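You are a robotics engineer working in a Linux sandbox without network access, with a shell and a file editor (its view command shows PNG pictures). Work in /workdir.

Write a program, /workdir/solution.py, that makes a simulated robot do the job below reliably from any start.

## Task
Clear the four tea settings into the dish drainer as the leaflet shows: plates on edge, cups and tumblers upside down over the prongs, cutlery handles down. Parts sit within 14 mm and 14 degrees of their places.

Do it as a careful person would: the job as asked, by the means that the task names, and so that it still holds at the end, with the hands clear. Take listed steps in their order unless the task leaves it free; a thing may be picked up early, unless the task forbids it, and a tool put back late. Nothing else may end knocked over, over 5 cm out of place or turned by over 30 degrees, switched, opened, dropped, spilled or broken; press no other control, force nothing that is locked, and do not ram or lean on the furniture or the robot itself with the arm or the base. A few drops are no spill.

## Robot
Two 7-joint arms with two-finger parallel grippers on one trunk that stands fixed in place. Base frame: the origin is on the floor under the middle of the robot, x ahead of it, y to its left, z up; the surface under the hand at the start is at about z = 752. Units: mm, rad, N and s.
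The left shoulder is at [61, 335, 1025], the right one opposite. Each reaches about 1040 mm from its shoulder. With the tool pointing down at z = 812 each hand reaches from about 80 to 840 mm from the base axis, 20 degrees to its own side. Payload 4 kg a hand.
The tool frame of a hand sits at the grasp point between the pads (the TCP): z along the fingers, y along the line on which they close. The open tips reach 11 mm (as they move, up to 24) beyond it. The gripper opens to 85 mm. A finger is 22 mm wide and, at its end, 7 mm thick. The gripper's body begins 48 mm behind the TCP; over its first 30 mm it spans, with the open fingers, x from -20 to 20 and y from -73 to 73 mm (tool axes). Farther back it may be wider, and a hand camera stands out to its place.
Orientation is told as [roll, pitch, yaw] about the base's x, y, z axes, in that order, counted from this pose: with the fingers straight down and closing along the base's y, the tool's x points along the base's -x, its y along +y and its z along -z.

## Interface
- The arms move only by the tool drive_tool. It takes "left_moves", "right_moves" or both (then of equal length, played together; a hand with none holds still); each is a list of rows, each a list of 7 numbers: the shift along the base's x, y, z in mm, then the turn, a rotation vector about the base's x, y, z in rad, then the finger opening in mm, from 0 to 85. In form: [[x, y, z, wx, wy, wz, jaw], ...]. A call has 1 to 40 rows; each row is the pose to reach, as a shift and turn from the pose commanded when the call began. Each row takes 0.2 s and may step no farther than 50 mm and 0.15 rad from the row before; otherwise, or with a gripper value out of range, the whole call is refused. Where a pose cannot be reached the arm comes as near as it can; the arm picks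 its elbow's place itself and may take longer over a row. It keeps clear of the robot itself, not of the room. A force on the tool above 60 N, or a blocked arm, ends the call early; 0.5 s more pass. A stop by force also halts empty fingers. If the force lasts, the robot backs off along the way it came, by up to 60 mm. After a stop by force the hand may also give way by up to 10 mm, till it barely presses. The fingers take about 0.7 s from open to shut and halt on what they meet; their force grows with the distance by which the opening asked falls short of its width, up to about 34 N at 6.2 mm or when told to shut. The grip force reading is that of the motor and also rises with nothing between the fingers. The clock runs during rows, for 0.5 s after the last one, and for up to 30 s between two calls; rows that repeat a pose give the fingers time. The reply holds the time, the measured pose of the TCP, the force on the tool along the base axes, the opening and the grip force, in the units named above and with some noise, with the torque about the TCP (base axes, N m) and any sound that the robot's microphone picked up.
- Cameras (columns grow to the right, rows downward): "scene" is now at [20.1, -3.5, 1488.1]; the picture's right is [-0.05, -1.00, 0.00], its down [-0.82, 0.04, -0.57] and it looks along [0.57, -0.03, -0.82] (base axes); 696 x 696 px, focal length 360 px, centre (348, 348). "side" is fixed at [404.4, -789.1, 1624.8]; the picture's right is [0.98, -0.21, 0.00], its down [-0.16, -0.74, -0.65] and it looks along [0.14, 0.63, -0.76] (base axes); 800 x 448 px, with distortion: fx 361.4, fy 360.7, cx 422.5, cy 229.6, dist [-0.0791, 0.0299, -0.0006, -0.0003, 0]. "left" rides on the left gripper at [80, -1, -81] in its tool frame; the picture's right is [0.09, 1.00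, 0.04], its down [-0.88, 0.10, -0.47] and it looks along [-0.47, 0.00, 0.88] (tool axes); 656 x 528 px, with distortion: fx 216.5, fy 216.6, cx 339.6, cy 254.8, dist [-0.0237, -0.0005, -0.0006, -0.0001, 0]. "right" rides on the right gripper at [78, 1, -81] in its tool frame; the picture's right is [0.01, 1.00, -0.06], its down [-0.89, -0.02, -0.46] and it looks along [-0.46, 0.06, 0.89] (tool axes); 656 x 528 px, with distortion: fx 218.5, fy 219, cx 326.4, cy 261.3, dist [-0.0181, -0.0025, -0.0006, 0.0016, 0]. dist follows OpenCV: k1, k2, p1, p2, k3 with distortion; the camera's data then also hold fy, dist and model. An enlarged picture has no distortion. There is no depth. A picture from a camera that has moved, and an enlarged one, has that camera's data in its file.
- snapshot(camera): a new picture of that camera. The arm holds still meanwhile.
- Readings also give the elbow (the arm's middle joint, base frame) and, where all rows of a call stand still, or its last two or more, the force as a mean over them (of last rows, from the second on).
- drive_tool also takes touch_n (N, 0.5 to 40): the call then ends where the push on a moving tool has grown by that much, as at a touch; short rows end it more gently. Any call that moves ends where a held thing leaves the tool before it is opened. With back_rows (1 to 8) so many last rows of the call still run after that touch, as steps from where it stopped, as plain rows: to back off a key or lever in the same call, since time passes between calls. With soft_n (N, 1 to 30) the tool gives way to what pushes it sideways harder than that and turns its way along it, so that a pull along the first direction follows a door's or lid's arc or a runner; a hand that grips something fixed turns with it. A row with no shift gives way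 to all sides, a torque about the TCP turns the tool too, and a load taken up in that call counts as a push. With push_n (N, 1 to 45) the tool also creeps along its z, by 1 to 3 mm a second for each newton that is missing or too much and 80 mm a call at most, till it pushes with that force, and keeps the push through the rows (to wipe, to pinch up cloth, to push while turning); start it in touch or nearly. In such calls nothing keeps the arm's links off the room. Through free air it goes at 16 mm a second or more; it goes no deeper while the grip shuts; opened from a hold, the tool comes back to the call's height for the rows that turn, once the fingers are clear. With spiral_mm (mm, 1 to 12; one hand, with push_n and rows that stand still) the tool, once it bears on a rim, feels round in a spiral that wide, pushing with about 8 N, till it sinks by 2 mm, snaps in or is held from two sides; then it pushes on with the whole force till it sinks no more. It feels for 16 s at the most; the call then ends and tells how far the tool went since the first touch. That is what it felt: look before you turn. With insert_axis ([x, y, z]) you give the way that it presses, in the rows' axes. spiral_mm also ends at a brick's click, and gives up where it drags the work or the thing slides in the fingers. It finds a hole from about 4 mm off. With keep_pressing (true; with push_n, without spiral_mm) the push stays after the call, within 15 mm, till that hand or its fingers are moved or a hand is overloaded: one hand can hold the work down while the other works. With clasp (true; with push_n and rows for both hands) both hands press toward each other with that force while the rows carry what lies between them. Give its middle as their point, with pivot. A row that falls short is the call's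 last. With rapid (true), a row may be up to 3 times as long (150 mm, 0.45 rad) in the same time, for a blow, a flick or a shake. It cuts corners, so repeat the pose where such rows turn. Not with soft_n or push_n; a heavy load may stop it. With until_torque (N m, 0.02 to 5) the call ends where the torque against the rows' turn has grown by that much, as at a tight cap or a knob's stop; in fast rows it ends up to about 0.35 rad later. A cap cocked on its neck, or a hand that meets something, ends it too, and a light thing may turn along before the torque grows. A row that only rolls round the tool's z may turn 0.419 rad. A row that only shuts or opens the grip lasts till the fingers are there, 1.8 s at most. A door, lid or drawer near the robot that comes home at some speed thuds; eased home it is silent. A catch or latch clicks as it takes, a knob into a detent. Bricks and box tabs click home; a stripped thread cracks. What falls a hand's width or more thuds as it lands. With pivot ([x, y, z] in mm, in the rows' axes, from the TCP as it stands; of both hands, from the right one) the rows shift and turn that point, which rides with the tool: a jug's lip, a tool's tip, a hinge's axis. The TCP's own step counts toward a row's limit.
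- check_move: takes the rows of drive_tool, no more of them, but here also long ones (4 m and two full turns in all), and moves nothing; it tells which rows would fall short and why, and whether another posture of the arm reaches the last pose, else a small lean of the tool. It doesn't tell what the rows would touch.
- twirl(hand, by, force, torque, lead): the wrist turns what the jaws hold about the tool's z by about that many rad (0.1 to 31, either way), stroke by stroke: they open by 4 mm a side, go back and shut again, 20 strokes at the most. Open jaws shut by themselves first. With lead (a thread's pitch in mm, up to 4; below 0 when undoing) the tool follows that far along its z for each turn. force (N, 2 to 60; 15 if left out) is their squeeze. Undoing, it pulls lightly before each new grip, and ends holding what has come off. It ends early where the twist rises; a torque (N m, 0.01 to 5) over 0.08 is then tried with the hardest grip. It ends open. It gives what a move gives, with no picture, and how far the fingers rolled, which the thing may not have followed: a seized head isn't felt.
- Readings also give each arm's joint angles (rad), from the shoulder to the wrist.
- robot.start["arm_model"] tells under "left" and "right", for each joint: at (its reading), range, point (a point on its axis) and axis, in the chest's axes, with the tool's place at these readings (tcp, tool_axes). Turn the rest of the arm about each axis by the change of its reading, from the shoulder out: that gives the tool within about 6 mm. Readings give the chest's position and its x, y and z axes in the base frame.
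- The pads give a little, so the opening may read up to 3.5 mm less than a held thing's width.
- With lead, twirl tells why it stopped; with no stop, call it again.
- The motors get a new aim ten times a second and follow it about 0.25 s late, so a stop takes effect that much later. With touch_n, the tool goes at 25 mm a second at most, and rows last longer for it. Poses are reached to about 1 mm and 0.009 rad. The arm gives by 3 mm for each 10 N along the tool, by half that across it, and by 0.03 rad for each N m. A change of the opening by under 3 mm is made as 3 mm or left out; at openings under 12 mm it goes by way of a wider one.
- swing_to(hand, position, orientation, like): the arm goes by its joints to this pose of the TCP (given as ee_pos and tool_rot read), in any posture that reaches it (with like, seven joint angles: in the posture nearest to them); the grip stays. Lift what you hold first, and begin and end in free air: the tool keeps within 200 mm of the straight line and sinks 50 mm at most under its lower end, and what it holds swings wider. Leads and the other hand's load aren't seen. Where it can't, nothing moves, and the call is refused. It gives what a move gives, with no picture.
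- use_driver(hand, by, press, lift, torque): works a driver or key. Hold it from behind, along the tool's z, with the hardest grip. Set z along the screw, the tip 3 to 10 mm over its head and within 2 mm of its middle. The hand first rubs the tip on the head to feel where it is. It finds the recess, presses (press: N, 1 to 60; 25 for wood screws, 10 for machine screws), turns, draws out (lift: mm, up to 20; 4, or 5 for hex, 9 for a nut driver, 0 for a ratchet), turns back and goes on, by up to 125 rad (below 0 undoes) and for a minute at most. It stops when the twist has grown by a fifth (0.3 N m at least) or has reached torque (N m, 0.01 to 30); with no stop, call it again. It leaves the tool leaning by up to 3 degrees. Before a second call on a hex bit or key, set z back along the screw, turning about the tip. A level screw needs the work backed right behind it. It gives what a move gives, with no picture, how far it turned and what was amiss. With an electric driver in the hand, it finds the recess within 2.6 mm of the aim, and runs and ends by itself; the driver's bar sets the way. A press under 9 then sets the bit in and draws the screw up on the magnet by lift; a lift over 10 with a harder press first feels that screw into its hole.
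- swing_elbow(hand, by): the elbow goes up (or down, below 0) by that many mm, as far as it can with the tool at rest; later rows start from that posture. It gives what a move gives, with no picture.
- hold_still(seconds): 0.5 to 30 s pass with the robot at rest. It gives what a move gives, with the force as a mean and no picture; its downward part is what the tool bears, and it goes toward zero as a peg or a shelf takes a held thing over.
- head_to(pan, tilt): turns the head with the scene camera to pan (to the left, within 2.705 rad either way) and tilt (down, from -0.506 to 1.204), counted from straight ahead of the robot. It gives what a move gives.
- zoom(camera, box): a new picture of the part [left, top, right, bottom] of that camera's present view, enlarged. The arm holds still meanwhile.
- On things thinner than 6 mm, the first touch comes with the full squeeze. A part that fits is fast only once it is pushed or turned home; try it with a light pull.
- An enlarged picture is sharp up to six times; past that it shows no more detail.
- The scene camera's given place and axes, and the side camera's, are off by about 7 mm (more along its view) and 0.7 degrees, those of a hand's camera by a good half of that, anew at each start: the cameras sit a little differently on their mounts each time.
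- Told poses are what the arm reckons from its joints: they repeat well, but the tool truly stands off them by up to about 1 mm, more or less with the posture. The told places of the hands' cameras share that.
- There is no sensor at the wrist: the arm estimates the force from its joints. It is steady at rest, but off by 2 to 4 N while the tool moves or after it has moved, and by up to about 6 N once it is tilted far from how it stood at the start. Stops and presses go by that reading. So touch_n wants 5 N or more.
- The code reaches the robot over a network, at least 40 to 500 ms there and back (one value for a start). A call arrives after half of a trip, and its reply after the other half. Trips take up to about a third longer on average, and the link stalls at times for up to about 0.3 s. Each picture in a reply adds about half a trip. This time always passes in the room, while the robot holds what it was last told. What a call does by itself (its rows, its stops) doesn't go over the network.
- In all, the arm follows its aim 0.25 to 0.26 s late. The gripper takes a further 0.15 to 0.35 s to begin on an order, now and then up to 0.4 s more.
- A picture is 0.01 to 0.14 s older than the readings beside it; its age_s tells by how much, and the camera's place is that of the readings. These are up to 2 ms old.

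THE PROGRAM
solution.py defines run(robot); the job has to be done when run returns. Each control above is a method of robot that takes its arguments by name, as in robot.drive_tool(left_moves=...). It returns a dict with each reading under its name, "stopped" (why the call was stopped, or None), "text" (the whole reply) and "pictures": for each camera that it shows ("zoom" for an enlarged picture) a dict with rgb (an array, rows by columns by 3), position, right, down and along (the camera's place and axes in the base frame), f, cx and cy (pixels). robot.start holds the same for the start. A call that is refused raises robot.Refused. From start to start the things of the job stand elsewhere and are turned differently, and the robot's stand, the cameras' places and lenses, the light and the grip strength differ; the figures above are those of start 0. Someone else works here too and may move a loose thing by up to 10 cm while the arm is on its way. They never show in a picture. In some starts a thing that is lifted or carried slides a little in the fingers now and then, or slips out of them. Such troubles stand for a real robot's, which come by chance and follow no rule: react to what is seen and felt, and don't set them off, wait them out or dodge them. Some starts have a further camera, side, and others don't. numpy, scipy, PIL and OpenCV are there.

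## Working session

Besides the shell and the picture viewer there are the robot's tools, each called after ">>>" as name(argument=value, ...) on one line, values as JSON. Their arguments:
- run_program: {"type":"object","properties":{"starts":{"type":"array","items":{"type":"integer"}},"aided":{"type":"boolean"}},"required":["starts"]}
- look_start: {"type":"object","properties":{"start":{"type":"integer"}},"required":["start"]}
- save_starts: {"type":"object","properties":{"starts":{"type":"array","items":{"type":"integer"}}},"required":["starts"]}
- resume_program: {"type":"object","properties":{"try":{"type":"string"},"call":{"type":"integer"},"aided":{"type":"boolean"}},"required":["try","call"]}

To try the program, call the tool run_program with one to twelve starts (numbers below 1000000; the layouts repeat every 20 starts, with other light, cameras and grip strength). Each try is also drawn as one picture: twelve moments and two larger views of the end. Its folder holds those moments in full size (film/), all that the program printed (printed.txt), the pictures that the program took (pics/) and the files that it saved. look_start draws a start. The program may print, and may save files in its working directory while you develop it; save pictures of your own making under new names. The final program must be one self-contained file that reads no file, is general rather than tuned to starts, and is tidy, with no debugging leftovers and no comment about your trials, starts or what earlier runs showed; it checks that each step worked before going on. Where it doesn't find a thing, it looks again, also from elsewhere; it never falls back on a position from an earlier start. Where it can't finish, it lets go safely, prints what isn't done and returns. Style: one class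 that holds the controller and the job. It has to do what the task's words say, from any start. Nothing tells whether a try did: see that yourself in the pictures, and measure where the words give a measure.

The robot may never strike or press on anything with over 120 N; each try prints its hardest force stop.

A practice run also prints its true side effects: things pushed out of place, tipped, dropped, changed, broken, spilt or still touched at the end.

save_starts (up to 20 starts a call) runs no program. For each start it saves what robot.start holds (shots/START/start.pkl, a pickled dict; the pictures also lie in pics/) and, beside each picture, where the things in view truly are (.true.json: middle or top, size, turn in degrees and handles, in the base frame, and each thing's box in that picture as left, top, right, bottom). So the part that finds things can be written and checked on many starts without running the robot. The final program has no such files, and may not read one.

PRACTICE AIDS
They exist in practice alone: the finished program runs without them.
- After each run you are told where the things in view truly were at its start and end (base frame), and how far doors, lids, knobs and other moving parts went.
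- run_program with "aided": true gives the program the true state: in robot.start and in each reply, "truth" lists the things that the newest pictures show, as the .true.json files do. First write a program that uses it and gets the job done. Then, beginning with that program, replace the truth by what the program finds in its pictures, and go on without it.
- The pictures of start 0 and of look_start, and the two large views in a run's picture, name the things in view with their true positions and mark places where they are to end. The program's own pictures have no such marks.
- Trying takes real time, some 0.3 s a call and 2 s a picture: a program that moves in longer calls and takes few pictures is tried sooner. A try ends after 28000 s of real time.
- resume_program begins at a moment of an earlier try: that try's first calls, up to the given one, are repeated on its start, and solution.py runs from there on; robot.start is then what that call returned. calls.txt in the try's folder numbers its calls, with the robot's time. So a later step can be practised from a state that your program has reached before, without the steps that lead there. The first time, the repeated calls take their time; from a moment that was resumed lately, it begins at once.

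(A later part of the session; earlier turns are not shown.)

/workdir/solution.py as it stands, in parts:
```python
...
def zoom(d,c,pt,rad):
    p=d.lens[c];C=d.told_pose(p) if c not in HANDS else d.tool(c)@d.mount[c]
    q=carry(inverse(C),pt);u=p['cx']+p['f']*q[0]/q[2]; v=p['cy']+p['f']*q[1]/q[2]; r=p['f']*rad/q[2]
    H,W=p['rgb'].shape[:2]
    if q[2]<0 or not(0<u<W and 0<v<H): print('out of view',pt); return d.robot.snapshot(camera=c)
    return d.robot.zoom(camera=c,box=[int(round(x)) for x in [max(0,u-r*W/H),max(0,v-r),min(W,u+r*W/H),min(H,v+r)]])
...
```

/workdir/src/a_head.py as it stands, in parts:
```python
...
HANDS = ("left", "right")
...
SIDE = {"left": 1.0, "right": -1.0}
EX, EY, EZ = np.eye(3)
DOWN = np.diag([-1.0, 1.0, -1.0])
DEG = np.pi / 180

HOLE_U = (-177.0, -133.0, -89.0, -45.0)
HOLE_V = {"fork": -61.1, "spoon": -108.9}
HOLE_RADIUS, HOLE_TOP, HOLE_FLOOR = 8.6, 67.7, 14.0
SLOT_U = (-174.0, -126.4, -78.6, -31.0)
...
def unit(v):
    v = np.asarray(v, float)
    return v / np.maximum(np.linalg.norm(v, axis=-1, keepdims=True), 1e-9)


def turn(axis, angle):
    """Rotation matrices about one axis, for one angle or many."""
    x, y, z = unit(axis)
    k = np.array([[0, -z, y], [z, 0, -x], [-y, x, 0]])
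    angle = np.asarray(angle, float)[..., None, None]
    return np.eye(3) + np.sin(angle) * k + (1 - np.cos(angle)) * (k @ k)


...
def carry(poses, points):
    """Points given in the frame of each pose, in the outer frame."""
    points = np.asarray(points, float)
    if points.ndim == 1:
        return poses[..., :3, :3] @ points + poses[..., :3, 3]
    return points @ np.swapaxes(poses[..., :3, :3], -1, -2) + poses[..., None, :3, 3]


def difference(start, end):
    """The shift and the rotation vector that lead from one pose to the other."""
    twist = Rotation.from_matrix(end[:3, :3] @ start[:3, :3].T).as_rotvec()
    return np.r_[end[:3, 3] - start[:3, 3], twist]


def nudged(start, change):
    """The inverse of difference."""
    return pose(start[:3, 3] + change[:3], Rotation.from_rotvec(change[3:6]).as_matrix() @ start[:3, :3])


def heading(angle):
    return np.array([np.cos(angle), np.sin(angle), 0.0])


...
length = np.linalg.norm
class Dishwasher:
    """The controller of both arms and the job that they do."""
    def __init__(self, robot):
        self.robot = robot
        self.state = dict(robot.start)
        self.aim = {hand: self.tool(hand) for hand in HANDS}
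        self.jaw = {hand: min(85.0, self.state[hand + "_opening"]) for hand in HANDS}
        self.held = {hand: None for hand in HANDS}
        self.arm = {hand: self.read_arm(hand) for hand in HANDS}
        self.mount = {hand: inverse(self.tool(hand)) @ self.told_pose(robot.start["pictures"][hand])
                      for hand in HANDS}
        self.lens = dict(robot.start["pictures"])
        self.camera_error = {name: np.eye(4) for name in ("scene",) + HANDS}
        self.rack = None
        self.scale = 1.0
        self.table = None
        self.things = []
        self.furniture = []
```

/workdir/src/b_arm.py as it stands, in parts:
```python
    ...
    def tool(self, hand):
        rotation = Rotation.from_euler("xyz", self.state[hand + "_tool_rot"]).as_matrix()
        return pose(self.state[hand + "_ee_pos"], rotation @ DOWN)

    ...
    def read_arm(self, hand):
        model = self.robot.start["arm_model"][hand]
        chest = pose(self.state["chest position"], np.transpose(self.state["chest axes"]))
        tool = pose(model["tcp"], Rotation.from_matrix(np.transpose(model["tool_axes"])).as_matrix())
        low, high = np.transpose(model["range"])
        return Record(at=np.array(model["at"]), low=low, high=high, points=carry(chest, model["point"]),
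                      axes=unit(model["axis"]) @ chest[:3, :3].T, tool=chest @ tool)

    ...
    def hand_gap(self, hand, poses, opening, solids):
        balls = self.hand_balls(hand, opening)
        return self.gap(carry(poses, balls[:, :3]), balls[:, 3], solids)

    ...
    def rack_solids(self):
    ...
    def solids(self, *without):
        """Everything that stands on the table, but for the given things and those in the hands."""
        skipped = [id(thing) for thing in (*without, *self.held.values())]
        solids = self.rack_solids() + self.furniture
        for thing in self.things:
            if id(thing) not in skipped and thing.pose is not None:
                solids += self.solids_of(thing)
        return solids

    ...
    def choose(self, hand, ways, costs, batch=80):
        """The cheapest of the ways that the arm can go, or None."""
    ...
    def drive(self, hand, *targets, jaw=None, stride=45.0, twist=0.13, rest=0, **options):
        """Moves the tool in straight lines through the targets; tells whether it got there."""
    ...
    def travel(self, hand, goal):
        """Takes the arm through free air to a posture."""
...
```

View /workdir/dev/m.png

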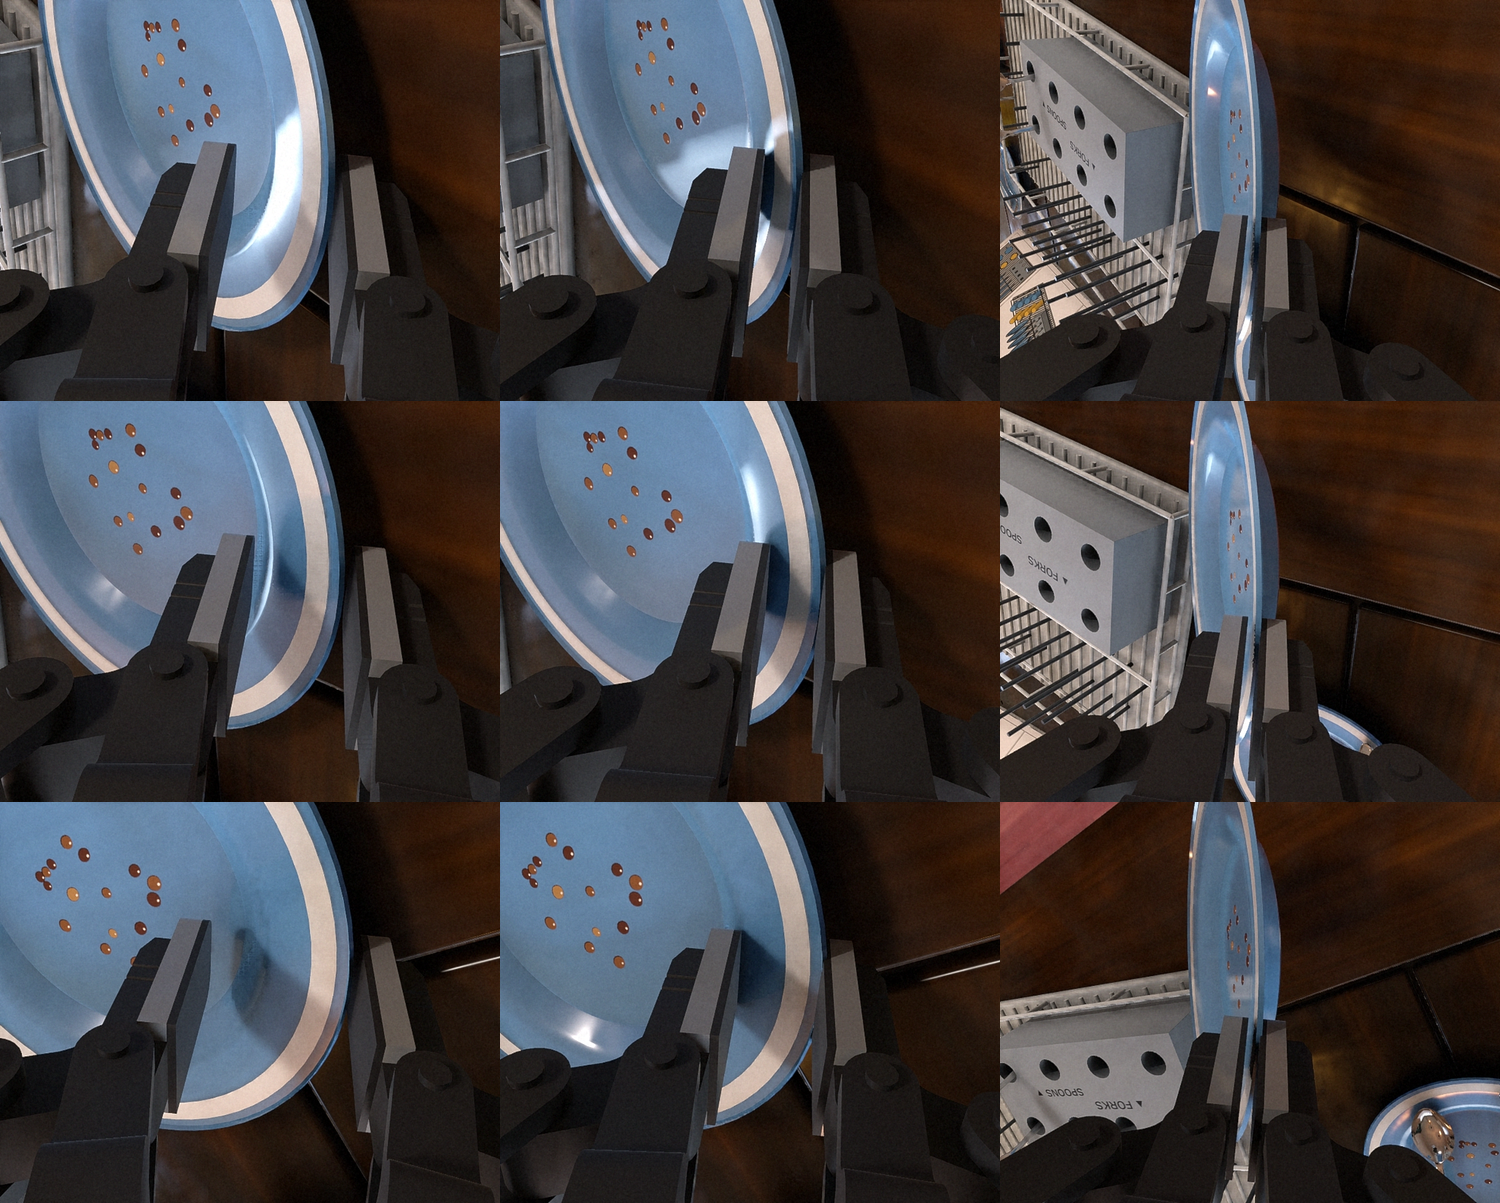

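```bash
cd /workdir
cat > src/c_see.py <<'EOF'
    # -------------------------------------------------------------------- pictures

    @staticmethod
    def told_pose(picture):
        rotation = np.column_stack([picture["right"], picture["down"], picture["along"]])
        return pose(picture["position"], Rotation.from_matrix(rotation).as_matrix())

    def view_of(self, camera, picture, told=None):
        told = self.told_pose(picture) if told is None else told
        return Record(camera=camera, rgb=picture["rgb"].astype(np.float32), told=told,
                      pose=told @ self.camera_error[camera], distortion=picture.get("dist", (0, 0, 0, 0, 0)),
                      focal=np.array([picture["f"], picture.get("fy", picture["f"])]),
                      centre=np.array([picture["cx"], picture["cy"]]) - 0.5)

    @staticmethod
    def project(view, points):
        local = (points - view.pose[:3, 3]) @ view.pose[:3, :3]
        flat = np.clip(local[..., :2] / np.maximum(local[..., 2:], 1.0), -2, 2)
        if any(view.distortion):
            k1, k2, p1, p2, k3 = view.distortion
            x, y = flat[..., 0], flat[..., 1]
            r = np.minimum(x * x + y * y, 3.5)
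            gain = 1 + r * (k1 + r * (k2 + r * k3))
            flat = np.stack([x * gain + 2 * p1 * x * y + p2 * (r + 2 * x * x),
                             y * gain + 2 * p2 * x * y + p1 * (r + 2 * y * y)], -1)
        return flat * view.focal + view.centre

    def sample(self, view, image, points):
        """The values that an image of this view has at a table of points."""
        pixels = self.project(view, points).astype(np.float32)
        return cv2.remap(image, pixels, None, cv2.INTER_LINEAR, borderMode=cv2.BORDER_REPLICATE)

    def look(self, camera, points=None, margin=0.0):
        """A new view: enlarged on the points and a margin round them, or else the whole picture."""
        if points is not None:
            told = self.tool(camera) @ self.mount[camera] if camera in HANDS else None
            whole = self.view_of(camera, self.lens[camera], told)
            around = margin * np.r_[whole.pose[:3, :3].T, -whole.pose[:3, :3].T]
            pixels = self.project(whole, (np.reshape(points, (-1, 1, 3)) + around).reshape(-1, 3))
            size = np.array(whole.rgb.shape[1::-1])
            low, high = np.clip(pixels.min(0), 0, size), np.clip(pixels.max(0), 0, size)
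            if (high - low).min() > 12:
                reply = self.robot.zoom(camera=camera, box=[int(edge) for edge in (*low, *high)])
                self.seen = reply.get("truth", [])  # DEBUG
                return self.view_of(camera, reply["pictures"]["zoom"])
        self.lens[camera] = self.robot.snapshot(camera=camera)["pictures"][camera]
        return self.view_of(camera, self.lens[camera])

    @staticmethod
    def grid(frame, half_x, half_y, step):
        x, y = np.meshgrid(np.arange(-half_x, half_x + 1e-6, step), np.arange(-half_y, half_y + 1e-6, step))
        return carry(frame, np.stack([x, y, 0 * x], -1))

    # ------------------------------------------------------- finding the drainer

    @staticmethod
    def holes():
        return np.array([(u, v, HOLE_TOP) for v in HOLE_V.values() for u in HOLE_U])

    def darkness(self, view, grid, step):
        """How much darker a hole-sized disc is than the ring round it, at each point of a grid."""
        shade = np.log(self.sample(view, view.rgb, grid).mean(2) + 25)
        size = int(14 / step)
        apart = step * np.hypot(*np.ogrid[-size:size + 1, -size:size + 1])
        disc, ring = (apart < 6.5).astype(np.float32), ((apart > 11) & (apart < 14)).astype(np.uint8)
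        return cv2.erode(cv2.blur(shade, (3, 3)), ring) - cv2.filter2D(shade, -1, disc / disc.sum())

    def match_holes(self, view, frame, reach, angles):
        """The best match of the eight holes in a level plane: its strength, its angle and the holes' places."""
        step = 1.5
        grid = self.grid(frame, reach + 90, reach + 60, step)
        dark = np.clip(cv2.dilate(self.darkness(view, grid, step), np.ones((3, 3))), 0, 0.5)
        dark = cv2.GaussianBlur(dark, (0, 0), 1)
        matches = []
        for angle, size in product(angles, (0.95, 0.98, 1.01, 1.04)):
            pattern = size * (self.holes() - self.holes().mean(0)) @ turn(EZ, angle).T
            total = sum(np.roll(dark, -np.round(hole[1::-1] / step).astype(int), (0, 1)) for hole in pattern)
            best = np.unravel_index(np.argmax(total), total.shape)
            matches.append((total[best] / 8, angle, grid[best] + pattern @ frame[:3, :3].T))
        return max(matches, key=lambda match: match[0])

    def hole_middle(self, view, guess):
        """The middle of the round rim near the guess, or None where no whole rim shows."""
        rays = np.array([heading(a) for a in np.arange(48) * 7.5 * DEG])
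        radii = np.arange(4, 13.5, 0.1)
        for _ in range(2):
            shade = self.sample(view, view.rgb, guess + rays[:, None] * radii[:, None]).mean(2)
            rim = rays[:, :2] * radii[np.argmax(ndimage.gaussian_filter1d(shade, 3, order=1), 1), None]
            circle = least_squares(lambda c: length(rim - c[:2], axis=1) - c[2], (0, 0, HOLE_RADIUS),
                                   loss="cauchy", f_scale=0.4)
            guess = guess + np.r_[circle.x[:2], 0]
        whole = np.mean(np.abs(circle.fun) < 0.6) > 0.7 and abs(circle.x[2] - HOLE_RADIUS) < 1.2
        return guess if whole else None

    def sight_holes(self, view):
        """The holes of the cutlery block that a view shows, and their pixels."""
        frame = self.rack @ pose(self.scale * self.holes().mean(0))
        middles = [self.hole_middle(view, guess) for guess in self.match_holes(view, frame, 35, (0,))[2]]
        shown = [k for k, middle in enumerate(middles) if middle is not None]
        if len(shown) < 6:
            return []
        return [(view, self.holes()[shown], self.project(view, np.array([middles[k] for k in shown])))]

    def adjust(self, sightings):
        """Fits the drainer's place and size and the cameras' mounting errors to the sightings of the holes."""
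        cameras = list(self.camera_error)
        spread = np.concatenate([[30, 30, 12, 0.1, 0.04]] + [np.repeat([4, 0.007], 3) * (1 if c in HANDS else 2)
                                                             for c in cameras])
        first = np.r_[self.rack[:3, 3], np.arctan2(self.rack[1, 0], self.rack[0, 0]), 1, np.zeros(18)]

        def misfit(x):
            values = first + x * spread
            self.rack, self.table, self.scale = pose(values[:3], turn(EZ, values[3])), values[2], values[4]
            for camera, error in zip(cameras, values[5:].reshape(-1, 6)):
                self.camera_error[camera] = nudged(np.eye(4), error)
            errors = [0.3 * x]
            for view, holes, pixels in sightings:
                view.pose = view.told @ self.camera_error[view.camera]
                points = carry(self.rack, self.scale * holes)
                distance = length(points.mean(0) - view.pose[:3, 3])
                errors.append(((self.project(view, points) - pixels) * distance / view.focal).ravel())
            return np.concatenate(errors)

        errors = misfit(least_squares(misfit, np.zeros(23), loss="soft_l1").x)
        return np.sqrt(np.mean(errors[23:] ** 2))

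    def find_drainer(self):
        """Finds the drainer roughly, from the head, and returns the sighting."""
        frame = pose((480, 110, ROUGH_TABLE + HOLE_TOP), turn(EZ, -90 * DEG))
        for pan, reach in ((0.0, 190), (0.2, 300), (-0.2, 300)):
            self.state.update(self.robot.head_to(pan=pan, tilt=0.95))
            self.look("scene")
            view = self.look("scene", self.grid(frame, reach + 90, reach + 60, 30))
            strength, angle, holes = self.match_holes(view, frame, reach, np.arange(-30, 31, 2) * DEG)
            rotation = turn(EZ, angle - 90 * DEG)
            self.rack = pose(holes.mean(0) - rotation @ self.holes().mean(0), rotation)
            sightings = self.sight_holes(view)
            print("drainer", strength, angle / DEG, [len(s[1]) for s in sightings])  # DEBUG
            if sightings:
                self.adjust(sightings)
                return sightings
        raise RuntimeError("the dish drainer is not in sight")

    def viewpoint(self, hand, target, distance, rotation):
        """The tool pose with this rotation from which the hand's camera faces the target."""
        return pose(target - rotation @ carry(self.mount[hand], (0, -0.1 * distance, distance)), rotation)

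    def calibrate(self):
        """Looks at the cutlery block from several sides with each hand."""
        sightings = self.find_drainer()
        for hand in HANDS:
            count = len(sightings)
            for spin, lean, bearing, distance in ((0, 25, 0, 300), (50, 38, -60, 230), (100, 12, 0, 210),
                                                  (150, 30, 40, 260), (100, 30, 0, 300), (20, 20, -30, 250)):
                if len(sightings) == count + 4:
                    break
                target = carry(self.rack, self.scale * self.holes().mean(0))
                outward = unit((target - self.arm[hand].points[0]) * [1, 1, 0])
                ways, costs = [], []
                for more_spin, more_lean, part in product((0, -25, 25), (0, 10, 20), (1, 0.5, 0)):
                    hinge = np.cross(turn(EZ, SIDE[hand] * bearing * part * DEG) @ outward, EZ)
                    rotation = (turn(hinge, (lean + more_lean) * DEG)
                                @ turn(EZ, SIDE[hand] * (spin + more_spin) * DEG) @ DOWN)
                    ways.append([self.viewpoint(hand, target, distance, rotation)])
                    costs.append(abs(more_spin) / 25 + more_lean / 10 + 2 * (1 - part))
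                low = self.hand_gap(hand, np.array(ways)[:, 0], self.jaw[hand], self.solids()) < 40
                plan = self.choose(hand, ways, np.where(low, np.inf, costs))
                if plan:
                    self.travel(hand, plan.q)
                    self.drive(hand, self.aim[hand])
                    sightings += self.sight_holes(self.look(hand, carry(self.rack, self.scale * self.holes()), 40))
                    print("view", hand, plan.q, plan.cost, len(sightings), self.adjust(sightings))  # DEBUG
                    self.adjust(sightings)
            self.park(hand)
            if len(sightings) < count + 3:
                raise RuntimeError(f"the {hand} camera does not see the cutlery block")
        if self.adjust(sightings) > 1.0:
            raise RuntimeError("the views of the cutlery block do not agree")
        for view, holes, _ in sightings:
            between = carry(self.rack, self.scale * (holes + [14, 0, 0]))
            self.grey[view.camera] = np.median(self.sample(view, view.rgb, between[None])[0], 0)

    def park(self, hand):
        """Takes the hand out to its own side, where it hides nothing from the head."""
        place = np.array([370, SIDE[hand] * 480, ROUGH_TABLE + 280])
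        ways = [[pose(place, turn(EZ, spin * DEG) @ DOWN)] for spin in range(0, 360, 20)]
        self.travel(hand, self.choose(hand, ways, np.zeros(len(ways))).q)

EOF
python3 - <<'EOF'
s=open('src/a_head.py').read()
s=s.replace("HOLE_U =","ROUGH_TABLE = 752.0\nHOLE_U =").replace("67.7, 14.0","67.7, 10.0").replace("self.table = None","self.table = ROUGH_TABLE\n        self.grey = {}")
open('src/a_head.py','w').write(s)
s=open('src/b_arm.py').read()
s=s.replace("solids = self.rack_solids() + self.furniture","solids = self.furniture + ([] if self.rack is None else self.rack_solids())")
open('src/b_arm.py','w').write(s)
EOF
cat > dev/e5.py <<'EOF'
def run(robot):
    import pickle
    np.set_printoptions(precision=2,suppress=True,linewidth=170)
    d=Dishwasher(robot)
    for h in HANDS: d.park(h)
    d.calibrate()
    V=[]
    for s in (1,-1):
        f=pose(d.rack[:3,3]+[20,s*430,30]); V.append(d.look('scene',d.grid(f,300,210,30)))
    V.append(d.look('scene',d.rack[:3,3]+[330,-80,110],230))
    V.append(d.look('scene'))
    for h in HANDS:
      for dx,dy in ((-70,330),(90,460)):
        t=d.rack[:3,3]+[dx,SIDE[h]*dy,20]
        c=d.choose(h,[[d.viewpoint(h,t,220,turn(EY,-l*DEG)@turn(EZ,a*DEG)@DOWN)] for l in (0,15) for a in range(0,360,20)],[0]*18+[1]*18)
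        d.travel(h,c.q); V.append(d.look(h,t,130))
    for v in V: v.rgb=v.rgb.astype(np.uint8)
    pickle.dump(dict(V=V,rack=d.rack,scale=d.scale,table=d.table,grey=d.grey,err=d.camera_error,truth=robot.start.get('truth')),open('data.pkl','wb'))
    print(d.rack[:3,3],np.arctan2(d.rack[1,0],d.rack[0,0])/DEG,d.scale*420,d.grey,d.state['clock'])
    for c,e in d.camera_error.items(): print(c,difference(np.eye(4),e)*[1,1,1,57,57,57])
EOF
cat src/a_head.py src/b_arm.py src/c_see.py dev/e5.py > solution.py
```

```text
(no output)
```

>>> run_program(starts=[0], aided=true)

```text
start 0: the program ran to its end; ended at 88 s after 51 calls; force stops 0; side effects: none; picture: runs/014_start0/film.png
truly, at the start (base frame, mm): dish drainer middle [557.0, -53.0, 799.0], turned -97.0 degrees; blue cake plate middle [429.0, 254.0, 762.0], turned -62.0 degrees; cake fork middle [420.0, 272.0, 773.0], turned 28.0 degrees; coffee spoon middle [437.0, 241.0, 771.0], turned -152.0 degrees; blue cup middle [680.0, 407.0, 778.0], turned -129.0 degrees; yellow tumbler middle [666.0, -493.0, 790.0], turned 95.0 degrees; blue cake plate middle [616.0, 276.0, 762.0], turned -94.0 degrees; cake fork middle [618.0, 295.0, 773.0], turned -4.0 degrees; coffee spoon middle [616.0, 253.0, 772.0], turned 176.0 degrees; blue cup middle [591.0, 414.0, 778.0], turned 96.0 degrees; yellow tumbler middle [572.0, -490.0, 790.0], turned 59.0 degrees; blue cake plate middle [500.0, -371.0, 762.0], turned 3.0 degrees; cake fork middle [480.0, -372.0, 773.0], turned 93.0 degrees; coffee spoon middle [520.0, -370.0, 771.0], turned 93.0 degrees; blue cup middle [444.0, -531.0, 778.0], turned -103.0 degrees; yellow tumbler middle [388.0, 454.0, 790.0], turned -93.0 degrees
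truly, at the end (base frame, mm): dish drainer middle [557.0, -53.0, 799.0], turned -97.0 degrees; blue cake plate middle [429.0, 254.0, 762.0], turned -62.0 degrees; cake fork middle [420.0, 272.0, 773.0], turned 28.0 degrees; coffee spoon middle [437.0, 241.0, 771.0], turned -152.0 degrees; blue cup middle [680.0, 407.0, 778.0], turned -129.0 degrees; yellow tumbler middle [666.0, -493.0, 790.0], turned 95.0 degrees; blue cake plate middle [616.0, 276.0, 762.0], turned -94.0 degrees; cake fork middle [618.0, 295.0, 773.0], turned -4.0 degrees; coffee spoon middle [616.0, 253.0, 772.0], turned 176.0 degrees; blue cup middle [591.0, 414.0, 778.0], turned 96.0 degrees; yellow tumbler middle [572.0, -490.0, 790.0], turned 59.0 degrees; blue cake plate middle [500.0, -371.0, 762.0], turned 3.0 degrees; cake fork middle [480.0, -372.0, 773.0], turned 93.0 degrees; coffee spoon middle [520.0, -370.0, 771.0], turned 93.0 degrees; blue cup middle [444.0, -531.0, 778.0], turned -103.0 degrees; yellow tumbler middle [388.0, 454.0, 790.0], turned -93.0 degrees
   swing left dq 1.22 t 4.0 off 0.01
   swing right dq 1.57 t 4.9 off 0.08
drainer 0.49443692 -8.0 [8]
   swing left dq 0.51 t 2.4 off 0.01
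view left [-0.63  0.35 -1.54  2.14  0.78  0.69  1.76] 1.1322828350545096 2 0.04610099580070787
   swing left dq 0.27 t 1.7 off 0.01
view left [-0.7   0.85 -1.16  1.82  0.17  0.74  1.93] 0.6001012524945997 3 0.03917118470671643
   swing left dq 0.27 t 1.8 off 0.01
view left [ 0.38  0.4  -0.23  1.79  0.14  0.75  0.71] 0.9787804250063775 4 0.10753818012968848
   swing left dq 0.44 t 2.0 off 0.02
view left [ 0.75  0.32 -0.29  1.92  0.79  0.85 -1.01] 1.1639506850760273 5 0.13411046781524102
   swing left dq 1.74 t 5.7 off 0.06
   swing right dq 1.73 t 5.5 off 0.07
   swing right dq 0.38 t 1.7 off 0.02
view right [ 0.39  0.2  -0.44  1.97  0.21  0.56  2.18] 1.7406356322211494 6 0.12877017177940986
view right [-0.16  0.74 -0.68  1.62 -0.3   0.83  2.1 ] 0.5150032162520453 7 0.1259489104193048
   swing right dq 0.24 t 1.6 off 0.01
view right [ 0.64  0.54 -0.18  1.56  0.14  0.85  0.53] 1.1869951322156898 8 0.2054046005590111
   swing right dq 0.51 t 2.2 off 0.01
view right [ 0.97  0.47 -0.2   1.68  0.74  0.89 -1.07] 1.0777724825973685 9 0.2867907366257252
   swing right dq 1.74 t 5.9 off 0.06
   swing right dq 0.27 t 1.4 off 0.10
[555.55 -52.28 753.13] -97.17168638608103 404.21654245918546 {'scene': array([149.89, 134.54, 127.19], dtype=float32), 'left': array([165.18, 159.  , 157.29], dtype=float32), 'right': array([133.31, 123.5 , 121.06], dtype=float32)} 87.7
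scene [-4.45 -1.91 -5.05  0.23  0.24  0.  ]
left [-1.05  4.46  1.53 -0.2  -0.29 -0.02]
right [ 0.15  1.17 -6.78 -0.17 -0.34  0.02]
```

```bash
cd /workdir && ls && cat src/a_head.py
```

```text
dev
pics
runs
shots
solution.py
src
start0
"""Clears four tea settings into the dish drainer with two arms.

Lengths are in mm and angles in rad; poses are 4 x 4 matrices in the base frame.
Sizes of the crockery and the drainer are nominal and are multiplied by the scale
measured on the cutlery block. The drainer's own frame lies on the table under its
middle, with u to the right, v away from the robot and z up.
"""
from itertools import product
from types import SimpleNamespace as Record

import cv2
import numpy as np
from scipy import ndimage
from scipy.optimize import least_squares
from scipy.spatial.transform import Rotation

HANDS = ("left", "right")
OTHER = {"left": "right", "right": "left"}
SIDE = {"left": 1.0, "right": -1.0}
EX, EY, EZ = np.eye(3)
DOWN = np.diag([-1.0, 1.0, -1.0])
DEG = np.pi / 180

ROUGH_TABLE = 752.0
HOLE_U = (-177.0, -133.0, -89.0, -45.0)
HOLE_V = {"fork": -61.1, "spoon": -108.9}
HOLE_RADIUS, HOLE_TOP, HOLE_FLOOR = 8.6, 67.7, 10.0
SLOT_U = (-174.0, -126.4, -78.6, -31.0)
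SLOT_V, SLOT_Z, SLOT_HALF, PEG_TOP = 53.2, 92.8, 13.4, 95.6
PRONG_U = {"tumbler": 48.0, "cup": 138.6}
PRONG_TOP = {"tumbler": 57.0, "cup": 44.0}
PRONG_V = (100.5, 34.0, -33.0, -100.0)
RACK_FLOOR = 11.0

PLATE_RADIUS, PLATE_HEIGHT = 74.7, 19.0
VESSEL = {"cup": Record(height=53.6, mouth=25.2, foot=25.2),
          "tumbler": Record(height=76.5, mouth=23.8, foot=19.5)}


def unit(v):
    v = np.asarray(v, float)
    return v / np.maximum(np.linalg.norm(v, axis=-1, keepdims=True), 1e-9)


def turn(axis, angle):
    """Rotation matrices about one axis, for one angle or many."""
    x, y, z = unit(axis)
    k = np.array([[0, -z, y], [z, 0, -x], [-y, x, 0]])
    angle = np.asarray(angle, float)[..., None, None]
    return np.eye(3) + np.sin(angle) * k + (1 - np.cos(angle)) * (k @ k)


def pose(position=(0, 0, 0), rotation=np.eye(3)):
    matrix = np.eye(4)
    matrix[:3, :3], matrix[:3, 3] = rotation, position
    return matrix


def axes(z, x):
    """The rotation with this z axis and an x axis as near to x as can be."""
    z = unit(z)
    y = unit(np.cross(z, x))
    return np.column_stack([np.cross(y, z), y, z])


def moved(poses, shift):
    poses = np.array(poses)
    poses[..., :3, 3] += shift
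    return poses


def carry(poses, points):
    """Points given in the frame of each pose, in the outer frame."""
    points = np.asarray(points, float)
    if points.ndim == 1:
        return poses[..., :3, :3] @ points + poses[..., :3, 3]
    return points @ np.swapaxes(poses[..., :3, :3], -1, -2) + poses[..., None, :3, 3]


def difference(start, end):
    """The shift and the rotation vector that lead from one pose to the other."""
    twist = Rotation.from_matrix(end[:3, :3] @ start[:3, :3].T).as_rotvec()
    return np.r_[end[:3, 3] - start[:3, 3], twist]


def nudged(start, change):
    """The inverse of difference."""
    return pose(start[:3, 3] + change[:3], Rotation.from_rotvec(change[3:6]).as_matrix() @ start[:3, :3])


def heading(angle):
    return np.array([np.cos(angle), np.sin(angle), 0.0])


inverse = np.linalg.inv
length = np.linalg.norm


class Dishwasher:
    """The controller of both arms and the job that they do."""

    def __init__(self, robot):
        self.robot = robot
        self.state = dict(robot.start)
        self.aim = {hand: self.tool(hand) for hand in HANDS}
        self.jaw = {hand: min(85.0, self.state[hand + "_opening"]) for hand in HANDS}
        self.held = {hand: None for hand in HANDS}
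        self.arm = {hand: self.read_arm(hand) for hand in HANDS}
        self.mount = {hand: inverse(self.tool(hand)) @ self.told_pose(robot.start["pictures"][hand])
                      for hand in HANDS}
        self.lens = dict(robot.start["pictures"])
        self.camera_error = {name: np.eye(4) for name in ("scene",) + HANDS}
        self.rack = None
        self.scale = 1.0
        self.table = ROUGH_TABLE
        self.grey = {}
        self.things = []
        self.furniture = []
```

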